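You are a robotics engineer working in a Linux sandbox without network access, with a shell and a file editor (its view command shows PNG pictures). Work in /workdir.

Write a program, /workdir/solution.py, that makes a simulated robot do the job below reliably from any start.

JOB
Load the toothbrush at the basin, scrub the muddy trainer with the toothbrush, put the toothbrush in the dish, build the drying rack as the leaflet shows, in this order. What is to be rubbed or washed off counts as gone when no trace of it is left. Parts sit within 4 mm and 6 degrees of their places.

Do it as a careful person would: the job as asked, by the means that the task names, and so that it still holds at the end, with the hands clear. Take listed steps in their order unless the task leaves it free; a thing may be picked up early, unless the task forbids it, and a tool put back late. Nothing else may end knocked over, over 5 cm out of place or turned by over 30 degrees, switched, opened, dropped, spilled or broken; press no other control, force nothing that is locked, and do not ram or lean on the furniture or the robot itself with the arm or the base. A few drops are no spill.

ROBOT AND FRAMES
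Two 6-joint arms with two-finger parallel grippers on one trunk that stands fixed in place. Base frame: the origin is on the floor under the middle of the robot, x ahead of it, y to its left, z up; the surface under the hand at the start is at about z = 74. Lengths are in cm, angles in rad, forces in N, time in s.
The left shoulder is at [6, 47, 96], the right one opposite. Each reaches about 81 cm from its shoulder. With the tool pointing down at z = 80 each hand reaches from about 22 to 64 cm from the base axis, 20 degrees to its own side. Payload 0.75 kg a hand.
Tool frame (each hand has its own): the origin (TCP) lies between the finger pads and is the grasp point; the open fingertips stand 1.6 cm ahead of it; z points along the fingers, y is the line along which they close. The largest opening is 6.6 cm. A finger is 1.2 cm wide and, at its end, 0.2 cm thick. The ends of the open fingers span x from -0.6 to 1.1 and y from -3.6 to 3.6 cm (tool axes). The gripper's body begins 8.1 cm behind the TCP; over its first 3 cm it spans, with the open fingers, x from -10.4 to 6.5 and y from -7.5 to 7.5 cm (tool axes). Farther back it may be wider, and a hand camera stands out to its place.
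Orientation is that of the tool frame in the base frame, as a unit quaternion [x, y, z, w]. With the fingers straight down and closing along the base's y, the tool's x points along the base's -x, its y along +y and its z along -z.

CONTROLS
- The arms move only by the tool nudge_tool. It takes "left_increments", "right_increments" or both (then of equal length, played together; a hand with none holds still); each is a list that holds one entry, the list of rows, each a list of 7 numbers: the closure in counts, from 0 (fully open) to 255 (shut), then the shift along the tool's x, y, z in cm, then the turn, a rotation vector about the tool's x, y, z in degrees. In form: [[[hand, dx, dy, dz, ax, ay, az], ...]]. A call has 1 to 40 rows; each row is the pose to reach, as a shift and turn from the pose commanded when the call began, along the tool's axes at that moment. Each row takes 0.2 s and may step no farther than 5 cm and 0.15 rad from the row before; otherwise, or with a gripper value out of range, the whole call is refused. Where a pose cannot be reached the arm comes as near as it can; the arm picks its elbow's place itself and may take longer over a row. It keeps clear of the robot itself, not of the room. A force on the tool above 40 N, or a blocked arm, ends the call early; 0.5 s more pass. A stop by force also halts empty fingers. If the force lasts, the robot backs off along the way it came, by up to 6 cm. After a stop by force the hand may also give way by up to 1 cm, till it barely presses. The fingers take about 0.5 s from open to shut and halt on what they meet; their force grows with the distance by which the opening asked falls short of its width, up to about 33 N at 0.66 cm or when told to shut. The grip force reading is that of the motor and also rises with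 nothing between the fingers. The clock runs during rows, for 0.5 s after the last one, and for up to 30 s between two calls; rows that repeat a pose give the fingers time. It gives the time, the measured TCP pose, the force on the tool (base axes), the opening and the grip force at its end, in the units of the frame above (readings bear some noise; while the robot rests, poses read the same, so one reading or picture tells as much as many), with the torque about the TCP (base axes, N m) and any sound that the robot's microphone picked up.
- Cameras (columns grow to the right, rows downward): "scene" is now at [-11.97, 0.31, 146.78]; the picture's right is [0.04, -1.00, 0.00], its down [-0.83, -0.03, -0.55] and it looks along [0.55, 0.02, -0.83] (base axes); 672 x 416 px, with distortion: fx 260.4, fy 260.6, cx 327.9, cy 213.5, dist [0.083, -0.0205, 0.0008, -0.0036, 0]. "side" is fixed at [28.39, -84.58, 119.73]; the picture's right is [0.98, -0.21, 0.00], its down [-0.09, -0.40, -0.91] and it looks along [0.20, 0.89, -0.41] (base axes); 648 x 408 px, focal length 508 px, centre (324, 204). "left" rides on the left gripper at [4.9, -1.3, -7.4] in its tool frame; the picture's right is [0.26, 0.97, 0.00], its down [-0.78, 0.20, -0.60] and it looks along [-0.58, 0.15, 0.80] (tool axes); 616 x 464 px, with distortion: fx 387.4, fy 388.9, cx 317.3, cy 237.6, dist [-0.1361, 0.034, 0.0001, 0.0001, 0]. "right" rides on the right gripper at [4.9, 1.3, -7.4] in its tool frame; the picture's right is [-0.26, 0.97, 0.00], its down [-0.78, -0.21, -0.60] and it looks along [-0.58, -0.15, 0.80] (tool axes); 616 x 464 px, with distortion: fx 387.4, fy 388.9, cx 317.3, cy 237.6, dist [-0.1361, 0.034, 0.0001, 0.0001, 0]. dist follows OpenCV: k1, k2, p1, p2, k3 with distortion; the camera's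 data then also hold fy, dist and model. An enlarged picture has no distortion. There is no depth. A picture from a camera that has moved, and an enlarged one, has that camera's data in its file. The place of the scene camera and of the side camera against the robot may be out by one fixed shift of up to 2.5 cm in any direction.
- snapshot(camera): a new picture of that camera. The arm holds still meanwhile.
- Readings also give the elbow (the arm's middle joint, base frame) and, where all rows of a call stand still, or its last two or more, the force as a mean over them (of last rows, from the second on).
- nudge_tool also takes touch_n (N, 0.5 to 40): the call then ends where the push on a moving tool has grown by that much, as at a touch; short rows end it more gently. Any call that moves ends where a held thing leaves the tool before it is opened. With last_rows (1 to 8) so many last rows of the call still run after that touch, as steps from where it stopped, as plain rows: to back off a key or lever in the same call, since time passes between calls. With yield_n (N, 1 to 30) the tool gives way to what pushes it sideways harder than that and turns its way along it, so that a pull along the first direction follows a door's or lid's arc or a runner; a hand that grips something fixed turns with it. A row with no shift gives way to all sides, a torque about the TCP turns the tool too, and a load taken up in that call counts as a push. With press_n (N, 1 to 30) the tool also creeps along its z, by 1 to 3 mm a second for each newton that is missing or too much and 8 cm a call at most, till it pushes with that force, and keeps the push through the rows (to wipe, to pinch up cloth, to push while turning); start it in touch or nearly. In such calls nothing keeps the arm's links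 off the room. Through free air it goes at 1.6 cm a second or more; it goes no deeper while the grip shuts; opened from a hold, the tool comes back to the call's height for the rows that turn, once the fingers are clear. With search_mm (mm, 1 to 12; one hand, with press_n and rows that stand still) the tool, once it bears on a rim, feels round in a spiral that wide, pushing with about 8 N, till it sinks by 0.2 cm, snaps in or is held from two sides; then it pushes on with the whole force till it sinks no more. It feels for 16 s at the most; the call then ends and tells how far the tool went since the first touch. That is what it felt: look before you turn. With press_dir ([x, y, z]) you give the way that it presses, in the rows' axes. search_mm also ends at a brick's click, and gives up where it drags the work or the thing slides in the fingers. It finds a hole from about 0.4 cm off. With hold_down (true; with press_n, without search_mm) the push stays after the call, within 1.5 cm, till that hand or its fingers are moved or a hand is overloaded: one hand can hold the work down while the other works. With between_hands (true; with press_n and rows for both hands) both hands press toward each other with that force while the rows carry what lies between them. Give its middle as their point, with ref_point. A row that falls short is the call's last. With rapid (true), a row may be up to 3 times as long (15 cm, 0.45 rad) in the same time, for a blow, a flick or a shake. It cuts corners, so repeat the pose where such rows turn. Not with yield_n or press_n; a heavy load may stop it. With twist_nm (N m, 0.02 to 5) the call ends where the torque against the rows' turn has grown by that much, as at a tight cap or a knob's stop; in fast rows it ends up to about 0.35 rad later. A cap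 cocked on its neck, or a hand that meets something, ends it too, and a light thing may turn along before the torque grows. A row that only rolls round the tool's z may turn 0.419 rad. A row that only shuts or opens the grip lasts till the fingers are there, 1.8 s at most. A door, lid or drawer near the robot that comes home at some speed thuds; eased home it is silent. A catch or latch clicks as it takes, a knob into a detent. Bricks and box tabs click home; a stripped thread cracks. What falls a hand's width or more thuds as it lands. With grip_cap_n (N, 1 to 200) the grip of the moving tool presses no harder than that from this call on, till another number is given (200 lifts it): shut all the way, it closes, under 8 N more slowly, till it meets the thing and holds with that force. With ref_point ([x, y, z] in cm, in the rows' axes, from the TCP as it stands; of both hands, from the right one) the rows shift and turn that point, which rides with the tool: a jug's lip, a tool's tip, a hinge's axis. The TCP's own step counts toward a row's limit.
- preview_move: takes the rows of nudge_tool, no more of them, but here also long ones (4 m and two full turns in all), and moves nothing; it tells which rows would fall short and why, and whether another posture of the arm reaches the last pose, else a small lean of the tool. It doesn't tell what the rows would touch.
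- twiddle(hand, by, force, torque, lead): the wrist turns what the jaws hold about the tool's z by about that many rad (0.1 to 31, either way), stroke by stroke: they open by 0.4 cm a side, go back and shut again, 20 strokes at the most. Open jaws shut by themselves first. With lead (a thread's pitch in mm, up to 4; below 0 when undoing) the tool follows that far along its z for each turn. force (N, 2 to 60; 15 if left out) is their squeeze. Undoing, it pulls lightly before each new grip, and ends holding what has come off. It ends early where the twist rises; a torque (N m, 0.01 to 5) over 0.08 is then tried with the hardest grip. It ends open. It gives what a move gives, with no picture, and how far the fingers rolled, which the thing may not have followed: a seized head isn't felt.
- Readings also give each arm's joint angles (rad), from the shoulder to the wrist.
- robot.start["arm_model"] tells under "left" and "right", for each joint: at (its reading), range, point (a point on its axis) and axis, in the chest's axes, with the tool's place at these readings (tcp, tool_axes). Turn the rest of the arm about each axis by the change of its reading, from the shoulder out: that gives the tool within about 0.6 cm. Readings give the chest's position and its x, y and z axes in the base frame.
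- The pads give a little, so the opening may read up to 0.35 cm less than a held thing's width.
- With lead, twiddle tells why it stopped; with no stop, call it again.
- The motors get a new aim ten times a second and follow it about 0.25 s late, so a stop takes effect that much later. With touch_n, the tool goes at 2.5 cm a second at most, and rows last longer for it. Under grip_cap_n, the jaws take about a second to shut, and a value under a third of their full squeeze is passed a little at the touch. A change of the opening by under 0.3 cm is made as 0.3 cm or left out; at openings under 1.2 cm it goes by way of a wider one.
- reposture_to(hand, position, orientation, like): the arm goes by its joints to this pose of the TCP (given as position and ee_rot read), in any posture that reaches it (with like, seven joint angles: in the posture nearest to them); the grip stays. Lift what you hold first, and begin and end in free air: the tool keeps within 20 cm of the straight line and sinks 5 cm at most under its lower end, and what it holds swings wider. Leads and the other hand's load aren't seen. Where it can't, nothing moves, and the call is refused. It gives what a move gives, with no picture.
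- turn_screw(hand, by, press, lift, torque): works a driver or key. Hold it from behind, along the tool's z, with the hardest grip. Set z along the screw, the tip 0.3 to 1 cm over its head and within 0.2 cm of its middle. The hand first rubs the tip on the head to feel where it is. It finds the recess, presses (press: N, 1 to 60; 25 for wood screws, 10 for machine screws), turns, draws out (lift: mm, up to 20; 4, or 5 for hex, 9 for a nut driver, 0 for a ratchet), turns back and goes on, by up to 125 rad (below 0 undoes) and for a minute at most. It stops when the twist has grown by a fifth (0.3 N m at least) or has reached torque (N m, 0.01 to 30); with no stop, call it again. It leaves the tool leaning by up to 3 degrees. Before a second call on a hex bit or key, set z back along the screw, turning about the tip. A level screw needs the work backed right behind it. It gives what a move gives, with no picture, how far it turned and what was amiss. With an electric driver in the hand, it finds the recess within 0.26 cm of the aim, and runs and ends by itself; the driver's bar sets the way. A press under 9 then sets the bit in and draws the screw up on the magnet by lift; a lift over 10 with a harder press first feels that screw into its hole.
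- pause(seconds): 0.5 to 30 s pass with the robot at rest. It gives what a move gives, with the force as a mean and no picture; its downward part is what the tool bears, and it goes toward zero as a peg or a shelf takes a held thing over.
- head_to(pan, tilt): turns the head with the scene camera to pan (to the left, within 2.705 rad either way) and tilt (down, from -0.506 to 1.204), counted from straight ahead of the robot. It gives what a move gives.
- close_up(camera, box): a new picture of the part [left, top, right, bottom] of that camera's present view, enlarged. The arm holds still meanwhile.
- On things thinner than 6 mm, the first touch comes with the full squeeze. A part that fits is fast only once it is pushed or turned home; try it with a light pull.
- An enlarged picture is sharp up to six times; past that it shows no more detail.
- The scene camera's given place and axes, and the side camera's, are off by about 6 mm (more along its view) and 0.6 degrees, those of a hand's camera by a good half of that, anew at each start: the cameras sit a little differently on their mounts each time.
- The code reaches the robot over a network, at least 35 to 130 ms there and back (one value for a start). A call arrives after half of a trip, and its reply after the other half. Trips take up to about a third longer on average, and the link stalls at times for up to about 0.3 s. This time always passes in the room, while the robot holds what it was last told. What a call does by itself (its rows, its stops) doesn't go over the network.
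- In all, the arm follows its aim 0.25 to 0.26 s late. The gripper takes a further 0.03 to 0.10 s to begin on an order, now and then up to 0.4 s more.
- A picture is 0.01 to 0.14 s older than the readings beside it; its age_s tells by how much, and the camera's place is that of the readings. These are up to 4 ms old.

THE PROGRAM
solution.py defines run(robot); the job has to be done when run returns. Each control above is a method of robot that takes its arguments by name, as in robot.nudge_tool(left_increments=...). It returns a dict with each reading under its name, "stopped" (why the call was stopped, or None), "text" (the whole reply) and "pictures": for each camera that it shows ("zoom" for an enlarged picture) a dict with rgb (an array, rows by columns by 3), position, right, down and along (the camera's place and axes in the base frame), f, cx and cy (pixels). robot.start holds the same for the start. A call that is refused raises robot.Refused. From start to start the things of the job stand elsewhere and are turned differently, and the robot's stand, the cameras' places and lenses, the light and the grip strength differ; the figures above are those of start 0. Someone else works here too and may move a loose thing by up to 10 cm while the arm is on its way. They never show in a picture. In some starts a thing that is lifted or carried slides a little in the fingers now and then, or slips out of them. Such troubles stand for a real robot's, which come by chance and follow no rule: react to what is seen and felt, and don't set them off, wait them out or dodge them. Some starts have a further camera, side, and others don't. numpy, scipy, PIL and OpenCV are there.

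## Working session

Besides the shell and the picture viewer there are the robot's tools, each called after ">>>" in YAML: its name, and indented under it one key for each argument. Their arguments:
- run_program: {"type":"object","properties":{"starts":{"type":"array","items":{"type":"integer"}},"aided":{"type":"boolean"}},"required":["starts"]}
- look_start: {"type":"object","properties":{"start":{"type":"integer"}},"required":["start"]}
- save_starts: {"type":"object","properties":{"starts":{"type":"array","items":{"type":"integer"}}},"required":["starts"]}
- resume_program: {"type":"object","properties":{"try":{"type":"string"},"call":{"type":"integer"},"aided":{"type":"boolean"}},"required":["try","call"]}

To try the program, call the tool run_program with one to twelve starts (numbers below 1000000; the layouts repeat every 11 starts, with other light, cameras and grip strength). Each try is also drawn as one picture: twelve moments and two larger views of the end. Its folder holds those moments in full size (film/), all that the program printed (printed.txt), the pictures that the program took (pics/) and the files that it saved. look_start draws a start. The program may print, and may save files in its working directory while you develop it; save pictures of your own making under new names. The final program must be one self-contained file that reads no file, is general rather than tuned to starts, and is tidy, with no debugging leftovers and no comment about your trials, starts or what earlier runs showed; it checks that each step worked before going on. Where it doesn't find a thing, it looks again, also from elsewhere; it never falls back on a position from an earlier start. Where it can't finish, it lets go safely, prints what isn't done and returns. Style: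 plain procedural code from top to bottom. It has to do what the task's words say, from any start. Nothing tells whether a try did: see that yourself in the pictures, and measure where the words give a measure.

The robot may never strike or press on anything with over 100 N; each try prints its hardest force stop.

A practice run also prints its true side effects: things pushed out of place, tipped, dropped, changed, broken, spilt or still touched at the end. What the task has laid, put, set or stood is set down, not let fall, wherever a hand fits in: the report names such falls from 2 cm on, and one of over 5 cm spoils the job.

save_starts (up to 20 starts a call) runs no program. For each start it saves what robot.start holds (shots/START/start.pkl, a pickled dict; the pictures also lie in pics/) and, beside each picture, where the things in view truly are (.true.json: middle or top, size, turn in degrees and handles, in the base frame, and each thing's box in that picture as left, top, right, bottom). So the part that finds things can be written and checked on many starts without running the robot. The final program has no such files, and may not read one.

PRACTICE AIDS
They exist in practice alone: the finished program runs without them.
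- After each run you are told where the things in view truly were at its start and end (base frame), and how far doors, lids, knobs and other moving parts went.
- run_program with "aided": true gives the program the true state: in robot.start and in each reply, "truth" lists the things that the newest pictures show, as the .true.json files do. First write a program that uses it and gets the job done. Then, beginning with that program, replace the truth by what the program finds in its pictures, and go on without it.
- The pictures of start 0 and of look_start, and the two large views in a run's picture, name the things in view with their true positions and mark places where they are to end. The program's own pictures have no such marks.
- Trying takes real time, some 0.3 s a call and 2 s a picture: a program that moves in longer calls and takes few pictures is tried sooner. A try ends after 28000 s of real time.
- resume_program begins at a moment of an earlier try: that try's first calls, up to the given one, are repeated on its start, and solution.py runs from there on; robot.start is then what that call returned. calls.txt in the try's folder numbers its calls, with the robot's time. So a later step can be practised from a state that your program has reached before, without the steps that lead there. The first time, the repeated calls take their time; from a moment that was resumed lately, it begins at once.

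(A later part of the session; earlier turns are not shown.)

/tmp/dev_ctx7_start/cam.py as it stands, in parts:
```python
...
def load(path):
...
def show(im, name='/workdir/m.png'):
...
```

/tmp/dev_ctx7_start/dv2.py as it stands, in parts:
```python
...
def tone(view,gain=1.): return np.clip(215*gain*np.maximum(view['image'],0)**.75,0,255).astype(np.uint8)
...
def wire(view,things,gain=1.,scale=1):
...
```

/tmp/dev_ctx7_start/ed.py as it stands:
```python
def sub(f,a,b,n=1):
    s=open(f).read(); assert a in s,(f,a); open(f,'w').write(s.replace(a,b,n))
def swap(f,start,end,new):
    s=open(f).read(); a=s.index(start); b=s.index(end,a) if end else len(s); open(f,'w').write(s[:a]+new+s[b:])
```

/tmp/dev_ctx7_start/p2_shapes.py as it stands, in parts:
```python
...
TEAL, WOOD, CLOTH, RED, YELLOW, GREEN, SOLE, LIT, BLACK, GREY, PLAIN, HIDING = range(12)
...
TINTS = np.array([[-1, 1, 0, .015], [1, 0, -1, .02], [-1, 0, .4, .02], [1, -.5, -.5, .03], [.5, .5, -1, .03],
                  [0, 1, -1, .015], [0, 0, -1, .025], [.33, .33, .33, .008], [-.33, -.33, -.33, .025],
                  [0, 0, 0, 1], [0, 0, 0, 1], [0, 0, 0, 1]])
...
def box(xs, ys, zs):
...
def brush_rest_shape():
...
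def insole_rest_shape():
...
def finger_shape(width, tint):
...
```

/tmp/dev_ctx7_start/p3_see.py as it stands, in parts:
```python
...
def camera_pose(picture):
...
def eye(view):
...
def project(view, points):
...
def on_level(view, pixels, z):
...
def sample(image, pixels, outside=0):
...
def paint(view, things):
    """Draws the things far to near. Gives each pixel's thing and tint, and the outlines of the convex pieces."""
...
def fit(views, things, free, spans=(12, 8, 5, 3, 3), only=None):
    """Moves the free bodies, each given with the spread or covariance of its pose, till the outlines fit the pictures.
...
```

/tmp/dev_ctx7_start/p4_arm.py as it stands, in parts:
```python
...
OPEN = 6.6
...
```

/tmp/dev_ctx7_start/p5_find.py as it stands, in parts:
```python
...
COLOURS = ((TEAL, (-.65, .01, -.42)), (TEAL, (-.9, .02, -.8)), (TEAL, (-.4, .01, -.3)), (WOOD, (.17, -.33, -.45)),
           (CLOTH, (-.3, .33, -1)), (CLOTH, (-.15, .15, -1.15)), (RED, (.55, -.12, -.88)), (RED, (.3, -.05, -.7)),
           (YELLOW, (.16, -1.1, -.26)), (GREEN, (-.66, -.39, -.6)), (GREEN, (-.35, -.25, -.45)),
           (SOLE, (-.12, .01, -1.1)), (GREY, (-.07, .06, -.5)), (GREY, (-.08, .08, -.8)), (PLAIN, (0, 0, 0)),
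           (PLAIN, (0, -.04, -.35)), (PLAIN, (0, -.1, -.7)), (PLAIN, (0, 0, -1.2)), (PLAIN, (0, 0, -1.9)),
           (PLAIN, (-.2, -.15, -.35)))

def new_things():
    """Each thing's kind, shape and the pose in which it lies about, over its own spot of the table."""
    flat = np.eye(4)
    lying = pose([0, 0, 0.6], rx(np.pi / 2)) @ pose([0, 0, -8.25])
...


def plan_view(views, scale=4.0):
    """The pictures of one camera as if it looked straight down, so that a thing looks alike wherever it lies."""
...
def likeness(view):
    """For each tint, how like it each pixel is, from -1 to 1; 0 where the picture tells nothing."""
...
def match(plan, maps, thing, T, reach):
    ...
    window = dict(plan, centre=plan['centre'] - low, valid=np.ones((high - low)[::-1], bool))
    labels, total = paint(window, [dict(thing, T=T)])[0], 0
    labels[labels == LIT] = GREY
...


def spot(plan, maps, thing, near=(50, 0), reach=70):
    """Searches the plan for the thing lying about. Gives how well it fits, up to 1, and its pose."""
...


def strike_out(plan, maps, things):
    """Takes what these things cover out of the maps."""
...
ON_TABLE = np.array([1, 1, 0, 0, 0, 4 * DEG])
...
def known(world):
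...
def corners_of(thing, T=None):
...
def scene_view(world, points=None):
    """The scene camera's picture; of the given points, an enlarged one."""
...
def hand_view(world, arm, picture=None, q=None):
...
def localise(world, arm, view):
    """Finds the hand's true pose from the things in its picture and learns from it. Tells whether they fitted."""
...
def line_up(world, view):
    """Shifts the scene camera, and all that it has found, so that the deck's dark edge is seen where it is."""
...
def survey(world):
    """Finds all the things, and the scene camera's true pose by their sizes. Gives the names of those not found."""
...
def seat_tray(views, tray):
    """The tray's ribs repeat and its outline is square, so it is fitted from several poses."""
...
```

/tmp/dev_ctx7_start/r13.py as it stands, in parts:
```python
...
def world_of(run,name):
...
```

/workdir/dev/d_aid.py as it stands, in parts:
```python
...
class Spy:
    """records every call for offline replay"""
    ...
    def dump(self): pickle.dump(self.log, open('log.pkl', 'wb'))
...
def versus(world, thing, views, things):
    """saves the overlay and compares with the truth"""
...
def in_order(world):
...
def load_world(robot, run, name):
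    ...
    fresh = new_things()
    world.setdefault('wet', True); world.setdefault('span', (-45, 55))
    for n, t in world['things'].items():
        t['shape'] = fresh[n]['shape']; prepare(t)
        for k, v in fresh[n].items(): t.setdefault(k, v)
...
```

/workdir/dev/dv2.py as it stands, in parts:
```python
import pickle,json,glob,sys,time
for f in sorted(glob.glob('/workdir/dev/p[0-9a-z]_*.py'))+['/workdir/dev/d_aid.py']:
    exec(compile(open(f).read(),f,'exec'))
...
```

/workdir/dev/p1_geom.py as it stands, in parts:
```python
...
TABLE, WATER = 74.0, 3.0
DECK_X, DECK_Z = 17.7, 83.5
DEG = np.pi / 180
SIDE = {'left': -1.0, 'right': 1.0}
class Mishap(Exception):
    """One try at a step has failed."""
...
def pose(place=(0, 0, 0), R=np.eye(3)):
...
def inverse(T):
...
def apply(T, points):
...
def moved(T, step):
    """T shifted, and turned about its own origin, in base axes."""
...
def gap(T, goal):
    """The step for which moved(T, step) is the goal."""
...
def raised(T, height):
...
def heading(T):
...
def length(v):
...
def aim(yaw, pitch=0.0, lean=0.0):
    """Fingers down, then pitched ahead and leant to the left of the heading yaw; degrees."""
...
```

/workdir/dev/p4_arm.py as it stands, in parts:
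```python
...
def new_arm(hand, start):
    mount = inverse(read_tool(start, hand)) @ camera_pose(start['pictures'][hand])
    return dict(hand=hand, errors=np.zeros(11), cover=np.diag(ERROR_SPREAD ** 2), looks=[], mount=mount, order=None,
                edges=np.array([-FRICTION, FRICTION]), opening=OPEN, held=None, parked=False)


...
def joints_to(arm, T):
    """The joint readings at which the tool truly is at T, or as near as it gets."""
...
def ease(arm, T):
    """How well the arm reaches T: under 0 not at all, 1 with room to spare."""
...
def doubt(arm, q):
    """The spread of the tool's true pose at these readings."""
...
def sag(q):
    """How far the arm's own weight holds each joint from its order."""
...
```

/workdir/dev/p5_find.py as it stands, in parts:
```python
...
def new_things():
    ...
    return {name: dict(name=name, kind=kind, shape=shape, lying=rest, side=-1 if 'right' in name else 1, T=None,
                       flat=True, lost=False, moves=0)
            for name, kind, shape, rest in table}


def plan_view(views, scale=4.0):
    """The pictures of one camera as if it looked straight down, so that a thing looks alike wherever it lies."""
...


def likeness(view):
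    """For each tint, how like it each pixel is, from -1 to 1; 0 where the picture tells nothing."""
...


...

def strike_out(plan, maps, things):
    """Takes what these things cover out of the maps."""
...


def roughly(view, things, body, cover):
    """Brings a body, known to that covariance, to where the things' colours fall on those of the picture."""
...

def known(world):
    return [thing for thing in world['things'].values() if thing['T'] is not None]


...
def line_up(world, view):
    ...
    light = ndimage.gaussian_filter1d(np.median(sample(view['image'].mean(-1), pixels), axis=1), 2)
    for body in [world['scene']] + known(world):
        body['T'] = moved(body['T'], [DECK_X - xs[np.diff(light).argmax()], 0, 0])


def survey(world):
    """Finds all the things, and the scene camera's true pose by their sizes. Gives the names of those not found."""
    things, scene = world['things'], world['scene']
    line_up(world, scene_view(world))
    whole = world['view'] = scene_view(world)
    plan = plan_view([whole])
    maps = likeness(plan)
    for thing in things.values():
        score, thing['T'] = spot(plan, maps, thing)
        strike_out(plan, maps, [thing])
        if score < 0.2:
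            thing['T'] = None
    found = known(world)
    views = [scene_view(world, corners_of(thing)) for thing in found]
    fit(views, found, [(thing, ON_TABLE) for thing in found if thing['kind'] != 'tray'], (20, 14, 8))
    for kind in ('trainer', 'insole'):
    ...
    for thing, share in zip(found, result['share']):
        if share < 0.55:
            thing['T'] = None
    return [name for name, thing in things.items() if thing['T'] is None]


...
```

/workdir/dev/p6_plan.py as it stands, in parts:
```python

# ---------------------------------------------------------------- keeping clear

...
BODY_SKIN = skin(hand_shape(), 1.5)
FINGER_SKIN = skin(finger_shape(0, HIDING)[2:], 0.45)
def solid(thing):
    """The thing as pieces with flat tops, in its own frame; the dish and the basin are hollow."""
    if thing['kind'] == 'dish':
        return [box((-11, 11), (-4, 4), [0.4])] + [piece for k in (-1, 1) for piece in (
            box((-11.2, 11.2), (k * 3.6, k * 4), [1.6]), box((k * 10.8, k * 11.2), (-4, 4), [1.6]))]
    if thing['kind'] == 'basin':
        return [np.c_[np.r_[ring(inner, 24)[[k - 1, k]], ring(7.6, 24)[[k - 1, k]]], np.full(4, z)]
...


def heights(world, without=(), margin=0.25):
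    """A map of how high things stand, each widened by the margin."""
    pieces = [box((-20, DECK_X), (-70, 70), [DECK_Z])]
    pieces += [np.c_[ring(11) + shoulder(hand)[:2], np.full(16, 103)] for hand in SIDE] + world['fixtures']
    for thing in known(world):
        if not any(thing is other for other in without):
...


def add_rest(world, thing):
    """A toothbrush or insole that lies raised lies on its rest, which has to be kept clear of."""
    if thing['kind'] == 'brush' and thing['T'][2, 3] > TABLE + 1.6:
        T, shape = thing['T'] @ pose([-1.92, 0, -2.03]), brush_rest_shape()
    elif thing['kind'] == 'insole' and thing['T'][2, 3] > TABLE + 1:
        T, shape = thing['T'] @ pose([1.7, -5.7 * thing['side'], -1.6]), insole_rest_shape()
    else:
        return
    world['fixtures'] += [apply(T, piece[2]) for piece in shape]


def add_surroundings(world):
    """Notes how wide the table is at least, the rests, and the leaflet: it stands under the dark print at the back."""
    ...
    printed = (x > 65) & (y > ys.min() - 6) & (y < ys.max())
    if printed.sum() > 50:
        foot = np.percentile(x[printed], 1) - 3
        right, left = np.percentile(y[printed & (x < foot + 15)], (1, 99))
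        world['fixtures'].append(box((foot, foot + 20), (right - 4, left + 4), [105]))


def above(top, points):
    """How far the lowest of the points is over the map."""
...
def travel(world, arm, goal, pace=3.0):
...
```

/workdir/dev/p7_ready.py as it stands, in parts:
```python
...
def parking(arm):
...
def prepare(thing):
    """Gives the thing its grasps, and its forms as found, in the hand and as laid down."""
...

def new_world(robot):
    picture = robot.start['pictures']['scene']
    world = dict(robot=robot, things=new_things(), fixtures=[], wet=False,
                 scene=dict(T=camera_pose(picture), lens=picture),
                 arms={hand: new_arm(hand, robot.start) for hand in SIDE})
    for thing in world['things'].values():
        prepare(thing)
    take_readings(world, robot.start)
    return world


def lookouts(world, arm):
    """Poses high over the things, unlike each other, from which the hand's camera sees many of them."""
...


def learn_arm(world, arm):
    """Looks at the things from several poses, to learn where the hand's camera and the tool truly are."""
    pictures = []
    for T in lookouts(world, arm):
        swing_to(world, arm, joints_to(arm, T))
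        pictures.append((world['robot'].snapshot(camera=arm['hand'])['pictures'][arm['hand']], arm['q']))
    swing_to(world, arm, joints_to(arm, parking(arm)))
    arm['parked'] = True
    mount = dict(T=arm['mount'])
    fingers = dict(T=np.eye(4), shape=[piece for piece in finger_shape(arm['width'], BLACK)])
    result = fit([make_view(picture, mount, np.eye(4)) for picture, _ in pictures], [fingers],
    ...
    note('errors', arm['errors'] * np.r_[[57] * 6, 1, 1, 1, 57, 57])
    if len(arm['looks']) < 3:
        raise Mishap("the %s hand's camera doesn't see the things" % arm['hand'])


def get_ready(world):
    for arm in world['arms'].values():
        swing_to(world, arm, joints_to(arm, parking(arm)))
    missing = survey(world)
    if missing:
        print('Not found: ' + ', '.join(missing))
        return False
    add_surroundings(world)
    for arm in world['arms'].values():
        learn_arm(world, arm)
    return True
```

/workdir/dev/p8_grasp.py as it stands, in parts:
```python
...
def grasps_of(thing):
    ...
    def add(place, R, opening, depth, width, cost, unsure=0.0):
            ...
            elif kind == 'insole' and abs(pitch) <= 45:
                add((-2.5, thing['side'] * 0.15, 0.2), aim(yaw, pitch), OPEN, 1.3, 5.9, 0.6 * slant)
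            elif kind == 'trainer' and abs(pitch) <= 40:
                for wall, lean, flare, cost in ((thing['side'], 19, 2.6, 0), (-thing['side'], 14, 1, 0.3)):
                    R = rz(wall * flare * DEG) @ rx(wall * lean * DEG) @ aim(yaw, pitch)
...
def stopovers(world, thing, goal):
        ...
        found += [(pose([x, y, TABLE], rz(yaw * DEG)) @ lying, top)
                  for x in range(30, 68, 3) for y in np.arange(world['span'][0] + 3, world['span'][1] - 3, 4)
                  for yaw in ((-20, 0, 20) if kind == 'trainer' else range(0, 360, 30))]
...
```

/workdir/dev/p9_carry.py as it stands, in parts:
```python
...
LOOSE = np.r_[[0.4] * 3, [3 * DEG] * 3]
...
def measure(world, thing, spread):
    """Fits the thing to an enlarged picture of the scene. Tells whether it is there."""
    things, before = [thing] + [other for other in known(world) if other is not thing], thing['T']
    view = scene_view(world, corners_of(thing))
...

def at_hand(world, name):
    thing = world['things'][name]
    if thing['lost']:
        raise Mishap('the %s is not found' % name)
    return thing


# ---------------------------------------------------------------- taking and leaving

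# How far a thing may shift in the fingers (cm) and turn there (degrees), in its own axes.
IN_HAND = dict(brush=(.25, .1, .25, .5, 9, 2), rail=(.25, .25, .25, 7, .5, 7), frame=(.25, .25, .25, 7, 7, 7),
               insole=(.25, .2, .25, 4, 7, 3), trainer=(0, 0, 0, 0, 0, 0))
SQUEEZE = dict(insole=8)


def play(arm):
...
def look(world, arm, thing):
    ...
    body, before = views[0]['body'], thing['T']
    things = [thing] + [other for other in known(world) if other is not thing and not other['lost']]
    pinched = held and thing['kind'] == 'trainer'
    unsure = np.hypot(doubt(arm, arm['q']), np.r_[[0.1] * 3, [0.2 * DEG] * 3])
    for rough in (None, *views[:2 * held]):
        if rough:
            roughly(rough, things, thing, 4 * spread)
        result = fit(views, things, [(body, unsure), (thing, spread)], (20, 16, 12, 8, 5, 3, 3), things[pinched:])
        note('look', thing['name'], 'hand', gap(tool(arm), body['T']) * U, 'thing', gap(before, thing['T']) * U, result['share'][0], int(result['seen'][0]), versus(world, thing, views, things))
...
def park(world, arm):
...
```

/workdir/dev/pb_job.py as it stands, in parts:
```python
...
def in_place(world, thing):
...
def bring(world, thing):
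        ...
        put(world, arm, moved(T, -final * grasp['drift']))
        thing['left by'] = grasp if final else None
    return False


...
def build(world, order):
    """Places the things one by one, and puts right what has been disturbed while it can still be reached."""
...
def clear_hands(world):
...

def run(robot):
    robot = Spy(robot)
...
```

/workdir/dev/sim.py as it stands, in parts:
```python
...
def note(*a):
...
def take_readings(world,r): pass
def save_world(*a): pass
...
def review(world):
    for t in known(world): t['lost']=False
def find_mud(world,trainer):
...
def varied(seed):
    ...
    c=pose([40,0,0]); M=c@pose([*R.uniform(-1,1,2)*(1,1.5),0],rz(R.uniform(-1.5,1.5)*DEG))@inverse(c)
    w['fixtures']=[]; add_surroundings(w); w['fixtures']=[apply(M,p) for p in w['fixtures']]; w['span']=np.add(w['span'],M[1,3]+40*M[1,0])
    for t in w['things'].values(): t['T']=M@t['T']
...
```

View /workdir/m.png

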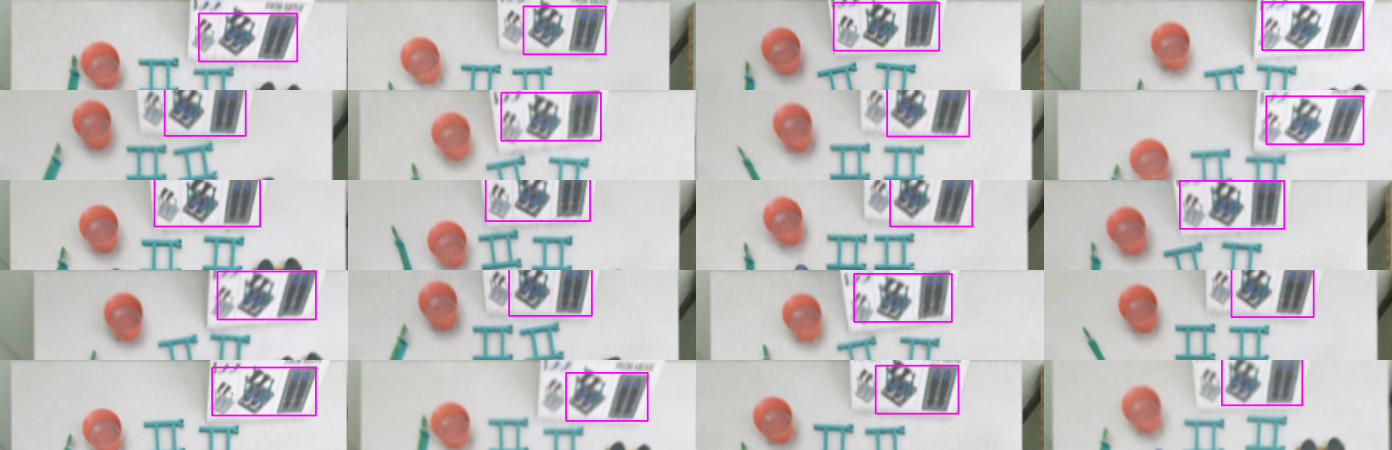

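```bash
cd /workdir/dev; python3 - <<'E'
from ed import *
sub('p6_plan.py','''        foot = np.percentile(x[printed], 1) - 3
        right, left = np.percentile(y[printed & (x < foot + 15)], (1, 99))
        world['fixtures'].append(box((foot, foot + 20), (right - 4, left + 4), [105]))
''','''        foot = np.percentile(x[printed], 1) - 5
        edge = np.percentile(y[printed & (x < foot + 15)], 1) - 4
        world['fixtures'].append(dict(T=pose([foot, edge, TABLE]), shape=[(0, HIDING, box((0, 20), (0, 45), (0, 31)))]))
''')
swap('p6_plan.py',"def add_rest","def add_surroundings",'''def add_rest(world, thing):
    """A toothbrush or insole that lies raised lies on its rest, which has to be kept clear of."""
    if thing['kind'] == 'brush' and thing['T'][2, 3] > TABLE + 1.6:
        world['fixtures'].append(dict(T=thing['T'] @ pose([-1.92, 0, -2.03]), shape=brush_rest_shape()))
    elif thing['kind'] == 'insole' and thing['T'][2, 3] > TABLE + 1:
        world['fixtures'].append(dict(T=thing['T'] @ pose([1.7, -5.7 * thing['side'], -1.6]), shape=insole_rest_shape()))


''')
sub('p6_plan.py',"""for hand in SIDE] + world['fixtures']
    for thing in known(world):""","""for hand in SIDE]
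    for thing in known(world) + world['fixtures']:""")
sub('p6_plan.py',"if thing['kind'] == 'dish':","if thing.get('kind') == 'dish':")
sub('p6_plan.py',"if thing['kind'] == 'basin':","if thing.get('kind') == 'basin':")
sub('sim.py',"w['fixtures']=[apply(M,p) for p in w['fixtures']]","w['fixtures']=[dict(p,T=M@p['T']) for p in w['fixtures']]")
sub('d_aid.py',"    for n, t in world['things'].items():\n        t['shape']","""    if world['fixtures'] and not isinstance(world['fixtures'][0], dict):
        w0 = pickle.load(open('/workdir/runs/%s/w0.pkl' % run, 'rb')); w0['fixtures'] = []; add_surroundings(w0); world['fixtures'], world['span'] = w0['fixtures'], w0['span']
    for n, t in world['things'].items():
        t['shape']""")

# plan view of one picture; the table's width only where it is seen whole
swap('p5_find.py',"def plan_view","def likeness",'''def plan_view(view, span=(-85, 85), scale=4.0):
    """The picture as if its camera looked straight down, so that a thing looks alike wherever it lies in the span of y."""
    place = eye(view)[:3, 3]
    plan = dict(body=dict(T=pose(place, np.array([[0, -1.0, 0], [-1, 0, 0], [0, 0, -1]]))), mount=np.eye(4),
                f=np.full(2, scale * (place[2] - TABLE)), centre=scale * np.array([85 - place[1], 98 - place[0]]))
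    size = (int(82 * scale), int(165 * scale))
    ground = on_level(plan, np.mgrid[:size[0], :size[1]][::-1].transpose(1, 2, 0), TABLE).reshape(*size, 3)
    pixels = np.float32(np.clip(project(view, ground), -9, 9999))
    deck = DECK_X + max(DECK_X - place[0], 0) * (DECK_Z - TABLE) / (place[2] - DECK_Z)
    plan['valid'] = (sample(view['valid'], pixels, False) & (ground[..., 0] > deck + 1)
                     & (ground[..., 1] > span[0]) & (ground[..., 1] < span[1]))
    plan['image'] = cv2.remap(view['image'], pixels[..., 0], pixels[..., 1], cv2.INTER_LINEAR)
    bright = plan['valid'] & (np.abs(ground[..., 1]) < 55) & (plan['image'].min(-1) > 0.8)
    if bright.any():
        plan['image'] /= np.median(plan['image'][bright], axis=0)
    return plan


def table_span(view):
    """From which y to which the white table is seen."""
    plan = plan_view(view)
    white = plan['valid'] & (plan['image'].min(-1) > 0.72) & (np.ptp(plan['image'], axis=-1) < 0.07)
    x, y, _ = on_level(plan, np.argwhere(ndimage.binary_opening(white, iterations=3))[:, ::-1], TABLE).T
    counts, edges = np.histogram(y[x < 70], np.arange(-85.1, 86))
    seen = edges[:-1][counts > 320]
    return (seen.min() - 1, seen.max() + 2) if len(seen) else (-85, 85)


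''')
sub('p5_find.py',"    plan = plan_view([whole])\n","    world['span'] = table_span(whole)\n    plan = plan_view(whole, world['span'])\n")
swap('p6_plan.py',"def add_surroundings","    if printed.sum",'''def add_fixtures(world):
    """Notes the rests, and the leaflet: it stands under the dark print at the back of the table."""
    things, plan = known(world), plan_view(world['view'], np.add(world['span'], (4, -15)))
    for thing in things:
        add_rest(world, thing)
    free = cv2.dilate(np.uint8(paint(plan, things)[0] >= 0), np.ones((25, 25), np.uint8)) == 0
    x, y, _ = on_level(plan, np.argwhere(free & plan['valid'] & (plan['image'].max(-1) < 0.5))[:, ::-1], TABLE).T
    printed = x > 65
''')
sub('p8_grasp.py',"np.arange(world['span'][0] + 3, world['span'][1] - 3, 4)","np.arange(world['span'][0] + 18, world['span'][1] - 18, 4)")
for f in ('p7_ready.py','sim.py','d_aid.py'): sub(f,'add_surroundings','add_fixtures')
sub('d_aid.py',"w0['fixtures'] = []; ","w0['fixtures'] = []; w0['span'] = table_span(w0['view']); ")

swap('p5_find.py',"def strike_out","def roughly",'''def strike_out(plan, maps, things, overlaid=False):
    """Takes what these things cover out of the maps. If they may hide or bear another, only their own tints go."""
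    labels = paint(plan, things)[0]
    covered = ndimage.binary_dilation(labels >= 0)
    for tint, plane in maps.items():
        if overlaid:
            alike = (labels >= 0) & np.isin(labels % len(TINTS), (SOLE, CLOTH, PLAIN) if tint == SOLE else tint)
            plane[covered] = np.maximum(plane[covered], 0)
            plane[ndimage.binary_dilation(alike, iterations=2)] = 0
        else:
            plane[covered] = np.minimum(plane[covered], -0.3)


''')
swap('p5_find.py',"def roughly","# ------",'''def coloured_points(view, things, body):
    """Points on the things in view, or on the one that is the body, with their tints."""
    labels, pieces = paint(view, things)
    random, places, tints = np.random.default_rng(0), [], []
    for number, tint, pixels, corners in pieces:
        if tint in dict(COLOURS) and tint != PLAIN and (body is view['body'] or body is things[number]):
            count = int(np.sqrt(min(cv2.contourArea(np.float32(pixels)), 40000)) / 3) + 1
            inner = apply(eye(view), random.dirichlet(np.full(len(corners), 1.2 / len(corners)), count) @ corners)
            inner = inner[sample(labels, project(view, inner), -1) == number * len(TINTS) + tint]
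            places += list(inner)
            tints += [tint] * len(inner)
    chosen = random.permutation(len(places))[:600]
    return np.reshape(places, (-1, 3))[chosen], np.array(tints)[chosen]


def roughly(views, things, body, cover):
    """Brings a body, known to that covariance, to where the things' colours fall on those of the pictures."""
    clues = [(view, likeness(view), *coloured_points(view, things, body)) for view in views]
    clues = [clue for clue in clues if len(clue[2]) >= 20]
    random, centre, mean, spread = np.random.default_rng(0), body['T'][:3, 3], np.zeros(6), cover
    for blur in (10, 8, 6, 5, 4, 3, 2, 2) if clues else ():
        steps = random.multivariate_normal(mean, spread, 700)
        turns = Rotation.from_rotvec(steps[:, 3:]).as_matrix()
        score = -0.002 * np.einsum('ni,ij,nj->n', steps, np.linalg.inv(cover), steps)
        for view, maps, places, tints in clues:
            if body is view['body']:
                pixels = project(view, (places - centre - steps[:, None, :3]) @ turns + centre)
            else:
                pixels = project(view, (places - centre) @ turns.transpose(0, 2, 1) + centre + steps[:, None, :3])
            score += sum(sample(cv2.GaussianBlur(maps[tint], (0, 0), blur), pixels[:, tints == tint], -0.2).sum(1)
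                         for tint in set(tints)) / len(places)
        best = steps[np.argsort(-score)[:40]]
        mean, spread = best.mean(0), 1.3 * np.cov(best.T) + 0.001 * cover
    body['T'] = moved(body['T'], mean)


''')
sub('p5_find.py',"roughly(view, things, body, cover)","roughly([view], things, body, cover)")

swap('p9_carry.py',"LOOSE = ","def at_hand",'''LOOSE, FALLEN = np.r_[[0.4] * 3, [3 * DEG] * 3], np.r_[[1.5] * 3, [10 * DEG] * 3]


def spread_of(thing):
    """How a thing may differ from where it is thought to be: flat on its support, unless that is in doubt."""
    return ON_TABLE / 2 if thing['flat'] else LOOSE


def with_others(world, thing):
    return [thing] + [other for other in known(world) if other is not thing and not other['lost']]


def measure(world, thing, spread, more=()):
    """Fits the thing to an enlarged picture of the scene and any more views. Tells whether it is there."""
    things, before, views = with_others(world, thing), thing['T'], [scene_view(world, corners_of(thing)), *more]
    if spread is FALLEN:
        roughly(views, things, thing, np.diag(spread ** 2))
    result = fit(views, things, [(thing, spread)], (6, 4, 3, 3) if thing['kind'] == 'tray' else (20, 14, 8, 5, 3, 3))
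    note('measure', thing['name'], gap(before, thing['T']) * U, result['share'][0], int(result['seen'][0]), versus(world, thing, views, things))
    if result['share'][0] < 0.55:
        thing['T'] = before
    return result['share'][0] >= 0.55


def sightings(world, thing, view, lifts):
    """Poses in which the thing's colours are seen in the view, lying higher than usual by each of the lifts.

    Gives each with how well it fits and how far it is over what would bear it.
    """
    plan, top, found = plan_view(view, world['span']), heights(world, [thing], 0), []
    maps = likeness(plan)
    strike_out(plan, maps, with_others(world, thing)[1:] + world['fixtures'], True)
    for lift in lifts:
        left = {tint: plane.copy() for tint, plane in maps.items()}
        for _ in range(3):
            score, T = spot(plan, left, dict(thing, lying=raised(thing['lying'], lift)))
            if score < 0.15:
                break
            found.append((score, T, above(top, apply(T, thing['skin']))))
            strike_out(plan, left, [dict(thing, T=T)])
    return found


def search(world, thing, more=()):
    """Searches for a thing that isn't where it was: lying flat, and, given more views, across other things too."""
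    before, table = thing['T'], dict(insole=[-1.6], brush=[-1.3]).get(thing['kind'], [])
    for flat in (True, False)[:1 + bool(more)]:
        found = [(score, T) for view in (world['view'], *more)
                 for score, T, over in sightings(world, thing, view, [0] + table if flat else (1.5, 5, 9, 16))
                 if (-0.9 < over < 0.6 if flat else -6 < over < 3)]
        for score, thing['T'] in sorted(found, key=lambda pair: -pair[0])[:5]:
            note('search', thing['name'], flat, score, thing['T'][:3, 3])
            if thing['kind'] == 'tray':
                seat_tray([scene_view(world, corners_of(thing))], thing)
            if measure(world, thing, ON_TABLE if flat else FALLEN, more):
                thing.update(flat=flat, lost=False)
                return
    thing.update(T=before, lost=True)


def look_around(world, marks):
    """Views of these points from the hands' cameras."""
    views = []
    for arm in world['arms'].values():
        for T in lookouts(world, arm, marks, 2):
            travel(world, arm, T, 4.0)
            views.append(hand_view(world, arm))
            localise(world, arm, views[-1])
        park(world, arm)
    return views


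def review(world):
    """With the arms parked, measures anew whatever looks other than before, and searches for what has gone."""
    view, things = scene_view(world), known(world)
    change = np.abs(cv2.GaussianBlur(view['image'] - world['view']['image'], (0, 0), 1)).max(-1) * view['valid']
    owners = paint(view, things)[0] // len(TINTS)
    world['view'] = view
    changed = [thing for number, thing in enumerate(things) if thing['lost'] or (change[owners == number] > 0.08).sum() > 8]
    for thing in changed:
        thing['lost'] = not measure(world, thing, spread_of(thing))
    for thing in changed:
        if thing['lost']:
            search(world, thing)


''')
swap('p9_carry.py',"def at_hand","# -----",'''def at_hand(world, name):
    """The thing of that name; if it is lost, it is first searched for from elsewhere."""
    thing = world['things'][name]
    if thing['lost']:
        spots = box(*[np.linspace(-12, 12, 7)] * 2, [0]) + (*corners_of(thing).mean(0)[:2], TABLE + 3)
        more = look_around(world, spots)
        thing['lost'] = not (thing['flat'] and measure(world, thing, spread_of(thing), more))
        if thing['lost']:
            search(world, thing, more)
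    if thing['lost']:
        raise Mishap('the %s is not found' % name)
    return thing


''')
sub('p9_carry.py',"    things = [thing] + [other for other in known(world) if other is not thing and not other['lost']]\n    pinched","    things = with_others(world, thing)\n    pinched")
sub('p9_carry.py','''    for rough in (None, *views[:2 * held]):
        if rough:
            roughly(rough, things, thing, 4 * spread)
''','''    for rough in (False, True)[:1 + held]:
        if rough:
            roughly(views, things, thing, 4 * spread)
''')
swap('p7_ready.py',"def lookouts","def learn_arm",'''def lookouts(world, arm, marks, count):
    """Poses high over the things, unlike each other, from which the hand's camera sees many of the marks."""
    top, found = heights(world, margin=5), []
    for _ in range(6000):
        place = world['random'].uniform([26, -55, 90], [58, 55, 104])
        T = pose(place, aim(*world['random'].uniform([-70, -25, -25], [70, 25, 25]) + [35 * SIDE[arm['hand']], 0, 0]))
        if len(found) < 400 and ease(arm, T) > 0.6 and above(top, apply(T, np.r_[BODY_SKIN, FINGER_SKIN])) > 7:
            local = apply(inverse(T @ arm['mount']), marks)
            x, y = (local[:, :2] / np.maximum(local[:, 2:], 1e-3)).T
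            found.append((((np.abs(x) < 0.7) & (y > -0.55) & (y < 0.1) & (local[:, 2] < 45)).sum(), T))
    found = [T for seen, T in sorted(found, key=lambda pair: -pair[0])[:5 * count ** 2] if seen]
    chosen = found[:1]
    while 0 < len(chosen) < count:
        chosen.append(max(found, key=lambda T: min(
            length((joints_to(arm, T) - joints_to(arm, other)) * (2, 2, 1.5, 1, 1, 0.4)) for other in chosen)))
    return chosen


''')
sub('p7_ready.py','''    pictures = []
    for T in lookouts(world, arm):''','''    pictures = []
    marks = np.concatenate([apply(thing['T'], world['random'].choice(thing['skin'], 12)) for thing in known(world)])
    for T in lookouts(world, arm, marks, 6):''')
sub('p7_ready.py',"fixtures=[], wet=False,","fixtures=[], wet=False, random=np.random.default_rng(0),")
sub('d_aid.py',"world.setdefault('wet', True);","world.setdefault('wet', True); world.setdefault('random', np.random.default_rng(0));")
sub('pb_job.py',"        thing['left by'] = grasp if final else None\n","        thing['left by'] = grasp if final else None\n    thing['flat'] = True\n")
# shallow insole grasp
sub('p8_grasp.py','''aim(yaw, pitch), OPEN, 1.3, 5.9, 0.6 * slant)
''','''aim(yaw, pitch), OPEN, 1.3, 5.9, 0.6 * slant)
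                add((-2.5, thing['side'] * 0.15, 0.2), aim(yaw, pitch), OPEN, 0.14, 5.9, 0.6 * slant + 2)
''')
E
cat > r20.py <<'E'
__name__='x'; exec(open('/workdir/dev/r13.py').read())
for run in ['027_start%d'%s for s in range(12,24,2)]:
    w=pickle.load(open('/workdir/runs/%s/w0.pkl'%run,'rb')); w['span']=table_span(w['view']); w['fixtures']=[]; add_fixtures(w); print(run,w['span'],w['fixtures'][-1]['T'][:2,3],len(w['fixtures']))
w=world_of('027_start23','w8'); log=pickle.load(open('/workdir/runs/027_start23/log.pkl','rb'))
r=[r for n,k,r in log if n=='snapshot' and k['camera']=='scene'][-1]
class R:
    log=[0]
    def snapshot(s,**k): return r
w['robot']=R(); w['view']=scene_view(w); th=w['things']['rail2']; t0=time.time()
for s,T,o in sightings(w,th,w['view'],[0,5]): print(round(s,2),T[:3,3],heading(T)/DEG,o)
print(time.time()-t0)
E
python3 r20.py
```

```text
027_start12 (np.float64(-70.1), np.float64(71.9)) [ 76.75 -32.75] 4
027_start14 (np.float64(-64.1), np.float64(77.9)) [ 76.75 -39.75] 4
027_start16 (np.float64(-80.1), np.float64(61.900000000000006)) [ 75.5 -56. ] 4
027_start18 (np.float64(-72.1), np.float64(69.9)) [ 74.38 -31.19] 4
027_start20 (np.float64(-70.1), np.float64(70.9)) [ 72.94 -56.25] 4
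027_start22 (np.float64(-62.099999999999994), np.float64(79.9)) [ 73.75 -34.  ] 4
0.24 [30.  47.9 74.9] -89.0 -28.919999999999987
0.21 [ 31.48 -69.38  74.9 ] -90.0 -9.419999999999987
0.25 [ 29.75 -17.04  74.9 ] -90.0 -9.419999999999987
0.22 [26.1  44.58 79.9 ] -90.0 -23.919999999999987
0.18 [ 27.71 -64.57  79.9 ] -90.0 -4.4199999999999875
0.23 [27.48 51.93 79.9 ] -90.0 -23.919999999999987
0.9158229827880859
```

```bash
cd /workdir/dev; cat >> r20.py <<'E'
plan=plan_view(w['view'],w['span']); maps=likeness(plan); m0={k:v.copy() for k,v in maps.items()}; strike_out(plan,maps,with_others(w,th)[1:]+w['fixtures'],True)
col=lambda m: np.uint8(np.stack([m[WOOD],m[TEAL],m[SOLE]],-1)*127+128)
show([cv2.resize(i[100:,80:560],None,fx=1.5,fy=1.5) for i in (tone(plan),wire(plan,with_others(w,th)[1:]+w['fixtures']),col(m0),col(maps))],2)
E
python3 r20.py >/dev/null
```

```text
(no output)
```

View /workdir/m.png

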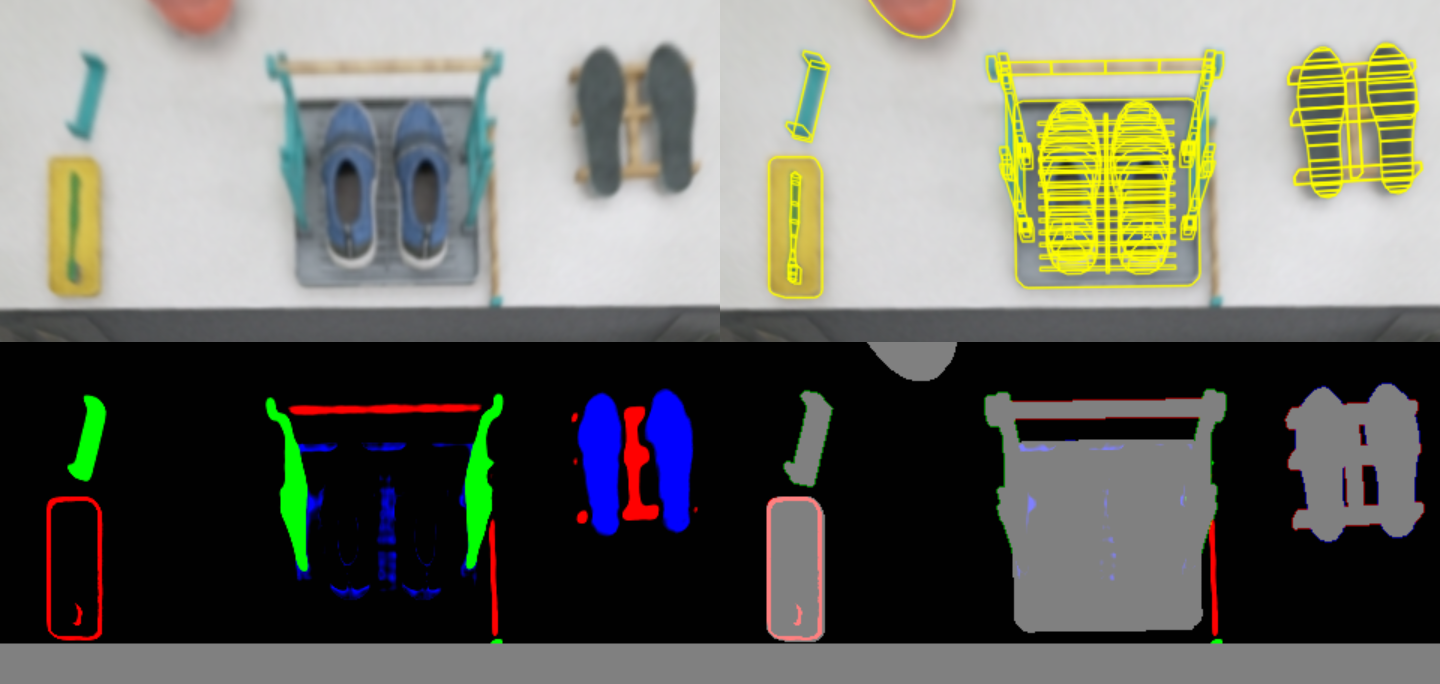

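```bash
cd /workdir/dev; python3 - <<'E'
from ed import *
swap('p5_find.py',"    labels, total = paint(window","def spot",'''    labels, total, weight = paint(window, [dict(thing, T=T)])[0], 0, 0
    labels[labels == LIT] = GREY
    slack = int(reach * scale)
    for tint in set(np.unique(labels)) & set(maps):
        inside = np.uint8(labels == tint)
        around = cv2.dilate(inside, np.ones((int(scale) * 2 + 1,) * 2, np.uint8)) * (labels < 0)
        template = np.float32(inside - 0.4 * around * inside.sum() / max(around.sum(), 1))
        area = cv2.warpAffine(maps[tint], np.float32([[1, 0, slack - low[0]], [0, 1, slack - low[1]]]),
                              tuple((high - low + 2 * slack).tolist()), flags=cv2.INTER_NEAREST, borderValue=-1)
        total = total + cv2.matchTemplate(area, template, cv2.TM_CCORR) / np.sqrt(inside.sum())
        weight += 1.4 * np.sqrt(inside.sum())
    row, column = np.unravel_index(total.argmax(), total.shape)
    shift = np.array([slack - row, slack - column, 0]) / scale * (eye(plan)[2, 3] - T[2, 3]) / (eye(plan)[2, 3] - TABLE)
    return total.max() / weight, moved(T, shift)


''')
sub('p5_find.py',"size = (int(82 * scale), int(165 * scale))","size = (int(80 * scale), int(165 * scale))")
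sub('p5_find.py',"(SOLE, CLOTH, PLAIN) if tint == SOLE else tint)","MISTAKEN.get(tint, tint))")
sub('p5_find.py','''

def new_things''','''MISTAKEN = {SOLE: (SOLE, CLOTH, PLAIN), WOOD: (WOOD, YELLOW)}


def new_things''')
sub('p9_carry.py',"""    for flat in (True, False)[:1 + bool(more)]:
        found = [(score, T) for view in (world['view'], *more)
""","""    views = [world['view'], scene_view(world, surroundings(thing, 22)), *more]
    for flat in (True, False)[:1 + bool(more)]:
        found = [(score, T) for view in views
""")
sub('p9_carry.py',"""        spots = box(*[np.linspace(-12, 12, 7)] * 2, [0]) + (*corners_of(thing).mean(0)[:2], TABLE + 3)
        more = look_around(world, spots)
""","""        more = look_around(world, surroundings(thing, 12))
""")
sub('p9_carry.py',"def search(",'''def surroundings(thing, reach):
    """Points over the table, up to so far from where the thing was last."""
    return box(*[np.linspace(-reach, reach, 7)] * 2, [0]) + (*corners_of(thing).mean(0)[:2], TABLE + 3)


def search(''')
E
python3 r20.py | tail -8; cat t_spot.py | head -30
```

```text
027_start16 (np.float64(-80.1), np.float64(61.900000000000006)) [ 75.5 -56. ] 4
027_start18 (np.float64(-72.1), np.float64(69.9)) [ 74.38 -31.19] 4
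027_start20 (np.float64(-70.1), np.float64(70.9)) [ 72.94 -56.25] 4
027_start22 (np.float64(-62.099999999999994), np.float64(79.9)) [ 73.75 -34.  ] 4
0.18 [ 33.21 -69.38  74.9 ] -90.0 0.0800000000000125
0.23 [ 33.21 -16.79  74.9 ] -88.0 0.0800000000000125
0.23 [ 34.37 -15.4   79.9 ] -86.0 -11.60553268615105
0.7408294677734375
exec(open('/workdir/dev/dv2.py').read())
import os
def note(*a): pass
for s in sorted(map(int,os.listdir('../shots'))):
    st=pickle.load(open('../shots/%d/start.pkl'%s,'rb')); p=st['pictures']['scene']; body=dict(T=camera_pose(p)); v=make_view(p,body,np.eye(4))
    arms=[dict(T=read_pose(st,h),shape=[(3,HIDING,p*1.1) for _,_,p in hand_shape()+finger_shape(6.6,HIDING)]) for h in SIDE]
    v['valid']&=paint(v,arms)[0]<0
    pl=plan_view([v]); c=np.nonzero(pl['valid'].any(0))[0]; print(s,85-c.min()/4,85-c.max()/4,(c.max()-c.min())/4,end=' | ')
```

```bash
cd /workdir/dev; python3 - <<'E'
from ed import *
sub('p5_find.py',"(seen.min() - 1, seen.max() + 2)","(seen.min() + 2, seen.max() - 1)")
sub('p8_grasp.py',"np.arange(world['span'][0] + 18, world['span'][1] - 18, 4)","np.arange(world['span'][0] + 15, world['span'][1] - 15, 4)")
sub('p6_plan.py',"np.add(world['span'], (4, -15))","np.add(world['span'], (1, -12))")
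sub('p5_find.py',"flat=True, lost=False, moves=0)","flat=True, lost=True, moves=0, searches=0)")
sub('p5_find.py','''def known(world):
    return [thing for thing in world['things'].values() if thing['T'] is not None]
''','''def placed(world):
    """The things that have been seen, if only where they are no more."""
    return [thing for thing in world['things'].values() if thing['T'] is not None]


def known(world):
    return [thing for thing in world['things'].values() if not thing['lost']]
''')
sub('p5_find.py',"[world['scene']] + known(world)","[world['scene']] + placed(world)")
sub('p5_find.py',"    found = known(world)\n    views =","    found = placed(world)\n    views =")
sub('p5_find.py',"Gives the names of those not found.","Tells whether it has found them all.")
sub('p5_find.py',"""    things, scene = world['things'], world['scene']
    line_up(world, scene_view(world))
""","""    things, picture = world['things'], world['robot'].snapshot(camera='scene')['pictures']['scene']
    scene = world['scene'] = dict(T=camera_pose(picture), lens=picture)
    line_up(world, scene_view(world))
""")
sub('p5_find.py','''        strike_out(plan, maps, [thing])
        if score < 0.2:
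            thing['T'] = None
''','''        if score < 0.2:
            thing.update(T=None, lost=True)
        else:
            strike_out(plan, maps, [thing])
''')
sub('p5_find.py','''        if share < 0.55:
            thing['T'] = None
    return [name for name, thing in things.items() if thing['T'] is None]
''','''        thing['lost'] = share < 0.55
    return len(known(world)) == len(things)
''')
sub('p6_plan.py',"for thing in known(world) + world['fixtures']:","for thing in placed(world) + world['fixtures']:")
sub('p9_carry.py',"[other for other in known(world) if other is not thing and not other['lost']]","[other for other in known(world) if other is not thing]")
sub('p9_carry.py',"view, things = scene_view(world), known(world)","view, things = scene_view(world), placed(world)")
sub('p9_carry.py',"def measure(world, thing, spread, more=()):","def measure(world, thing, spread, more=(), rough=False):")
sub('p9_carry.py',"""    if spread is FALLEN:
        roughly(views, things, thing, np.diag(spread ** 2))
""","""    if rough:
        roughly(views, things, thing, np.diag(2 * spread ** 2 + 1e-8))
""")
sub('p9_carry.py',"ON_TABLE if flat else FALLEN, more):","ON_TABLE if flat else FALLEN, more, thing['kind'] != 'tray'):")
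sub('p9_carry.py',"np.r_[[1.5] * 3, [10 * DEG] * 3]","np.r_[[1.5] * 3, [8 * DEG] * 3]")
swap('p9_carry.py',"def surroundings","def search(",'''def surroundings(thing, reach):
    """Points over the table, up to so far from where the thing was last; from the middle if it has never been seen."""
    x, y = (45, 0) if thing['T'] is None else corners_of(thing).mean(0)[:2]
    return box(np.clip(x + np.linspace(-reach, reach, 7), 20, 80), y + np.linspace(-reach, reach, 7), [TABLE + 3])


''')
sub('p9_carry.py',"""        more = look_around(world, surroundings(thing, 12))
        thing['lost'] = not (thing['flat'] and measure(world, thing, spread_of(thing), more))
        if thing['lost']:
            search(world, thing, more)
    if thing['lost']:
        raise""","""        thing['searches'] += 1
        more = look_around(world, surroundings(thing, 12 * thing['searches']))
        search(world, thing, more)
    if thing['lost']:
        raise""")
sub('p9_carry.py',"thing.update(flat=flat, lost=False)","thing.update(flat=flat, lost=False, searches=0)")
swap('p7_ready.py',"def new_world","def lookouts",'''def new_world(robot):
    world = dict(robot=robot, things=new_things(), fixtures=[], wet=False, random=np.random.default_rng(0),
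                 arms={hand: new_arm(hand, robot.start) for hand in SIDE})
    for thing in world['things'].values():
        prepare(thing)
    take_readings(world, robot.start)
    for arm in world['arms'].values():
        arm['order'] = arm['q'] + sag(arm['q'])
    return world


''')
swap('p7_ready.py',"def get_ready",None,'''def get_ready(world):
    """Parks the arms, finds the things and learns the arms' errors. What isn't found is looked for from elsewhere."""
    for arm in world['arms'].values():
        swing_to(world, arm, joints_to(arm, parking(arm)))
        arm['parked'] = True
    for pan in (0.12, -0.12, None):
        if survey(world) or pan is None:
            break
        world['robot'].head_to(pan=pan, tilt=1.0)
    if len(known(world)) < 4:
        raise Mishap("the things of the job aren't found")
    for arm in world['arms'].values():
        for _ in range(3):
            if len(arm['looks']) < 3:
                learn_arm(world, arm)
        if len(arm['looks']) < 3:
            raise Mishap("the %s hand's camera doesn't see the things" % arm['hand'])
    for name, thing in world['things'].items():
        if thing['lost'] and not persist(world, at_hand, name):
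            raise Mishap('the %s is not found' % name)
    add_fixtures(world)
''')
sub('p7_ready.py','''    if len(arm['looks']) < 3:
        raise Mishap("the %s hand's camera doesn't see the things" % arm['hand'])


def get_ready''','''

def get_ready''')
sub('p7_ready.py',"    arm['parked'] = True\n    mount =","    mount =")
sub('p7_ready.py',"shape=[piece for piece in finger_shape(arm['width'], BLACK)])","shape=finger_shape(arm['width'], BLACK))")
sub('p4_arm.py',"mount=mount, order=None,\n                edges","mount=mount,\n                edges")
swap('pb_job.py',"def run(robot)",None,'''def do_job(world, undone):
    """Does the steps in their order, and strikes each off the list of those undone."""
    get_ready(world)
    order = in_order(world)
    save_world(world, 'w0')
    for step in (load_brush, scrub):
        if not persist(world, step):
            return
        del undone[0]
        save_world(world, 'w%d' % (4 - len(undone)))
    build(world, order)
    undone[:] = ['placing the ' + thing['name'] for thing in order if not in_place(world, thing)]


def run(robot):
    robot = Spy(robot)
    world = new_world(robot)
    undone = ['loading the toothbrush', 'scrubbing the trainer', 'putting the toothbrush in the dish', 'building the rack']
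    try:
        do_job(world, undone)
    except (Mishap, robot.Refused) as mishap:
        print('Giving up:', mishap)
    finally:
        clear_hands(world)
        robot.snapshot(camera='scene'); robot.dump()
    print('Not done: ' + ', '.join(undone) if undone else 'All done.')
''')
sub('sim.py',"for t in known(world): t['lost']=False","for t in placed(world): t['lost']=False")
E
sed -n '/^def lookouts/,$p' p7_ready.py | sed -n '18,42p'; ./build.sh d_aid.py t_dev.py; python3 sim.py 0 2
```

```text
def learn_arm(world, arm):
    """Looks at the things from several poses, to learn where the hand's camera and the tool truly are."""
    pictures = []
    marks = np.concatenate([apply(thing['T'], world['random'].choice(thing['skin'], 12)) for thing in known(world)])
    for T in lookouts(world, arm, marks, 6):
        swing_to(world, arm, joints_to(arm, T))
        pictures.append((world['robot'].snapshot(camera=arm['hand'])['pictures'][arm['hand']], arm['q']))
    swing_to(world, arm, joints_to(arm, parking(arm)))
    mount = dict(T=arm['mount'])
    fingers = dict(T=np.eye(4), shape=finger_shape(arm['width'], BLACK))
    result = fit([make_view(picture, mount, np.eye(4)) for picture, _ in pictures], [fingers],
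                 [(mount, np.r_[[0.3] * 3, [0.25 * DEG] * 3])], (30, 20, 12, 6, 3, 3))
    note('mount', gap(arm['mount'], mount['T']), result['share'])
    arm['mount'] = mount['T']
    views = [hand_view(world, arm, picture, q) for picture, q in pictures]
    for _ in range(2):
        views = [view for view in views if not localise(world, arm, view)]
    note('errors', arm['errors'] * np.r_[[57] * 6, 1, 1, 1, 57, 57])


def get_ready(world):
    """Parks the arms, finds the things and learns the arms' errors. What isn't found is looked for from elsewhere."""
    for arm in world['arms'].values():
        swing_to(world, arm, joints_to(arm, parking(arm)))
2028 ../solution.py
0 start1 right trainer OK 18s rt-0.0 MISHAP moved by [-7.  0.] rt-0.0 lt-0.0 ff2-0.2 ff1-1.1 ff1-0.0 rr1-0.4 rr2-0.0 li-0.8 li-0.0 ri-0.0
1 start2 frame1 OK 20s rt-0.0 lt-0.0 ff1-1.2 MISHAP moved by [-1. -8.] ff1-0.2 ff2-1.2 ff2-0.0 rr2-0.4 rr1-0.1 li-1.0 li-0.1 ri-0.2
```

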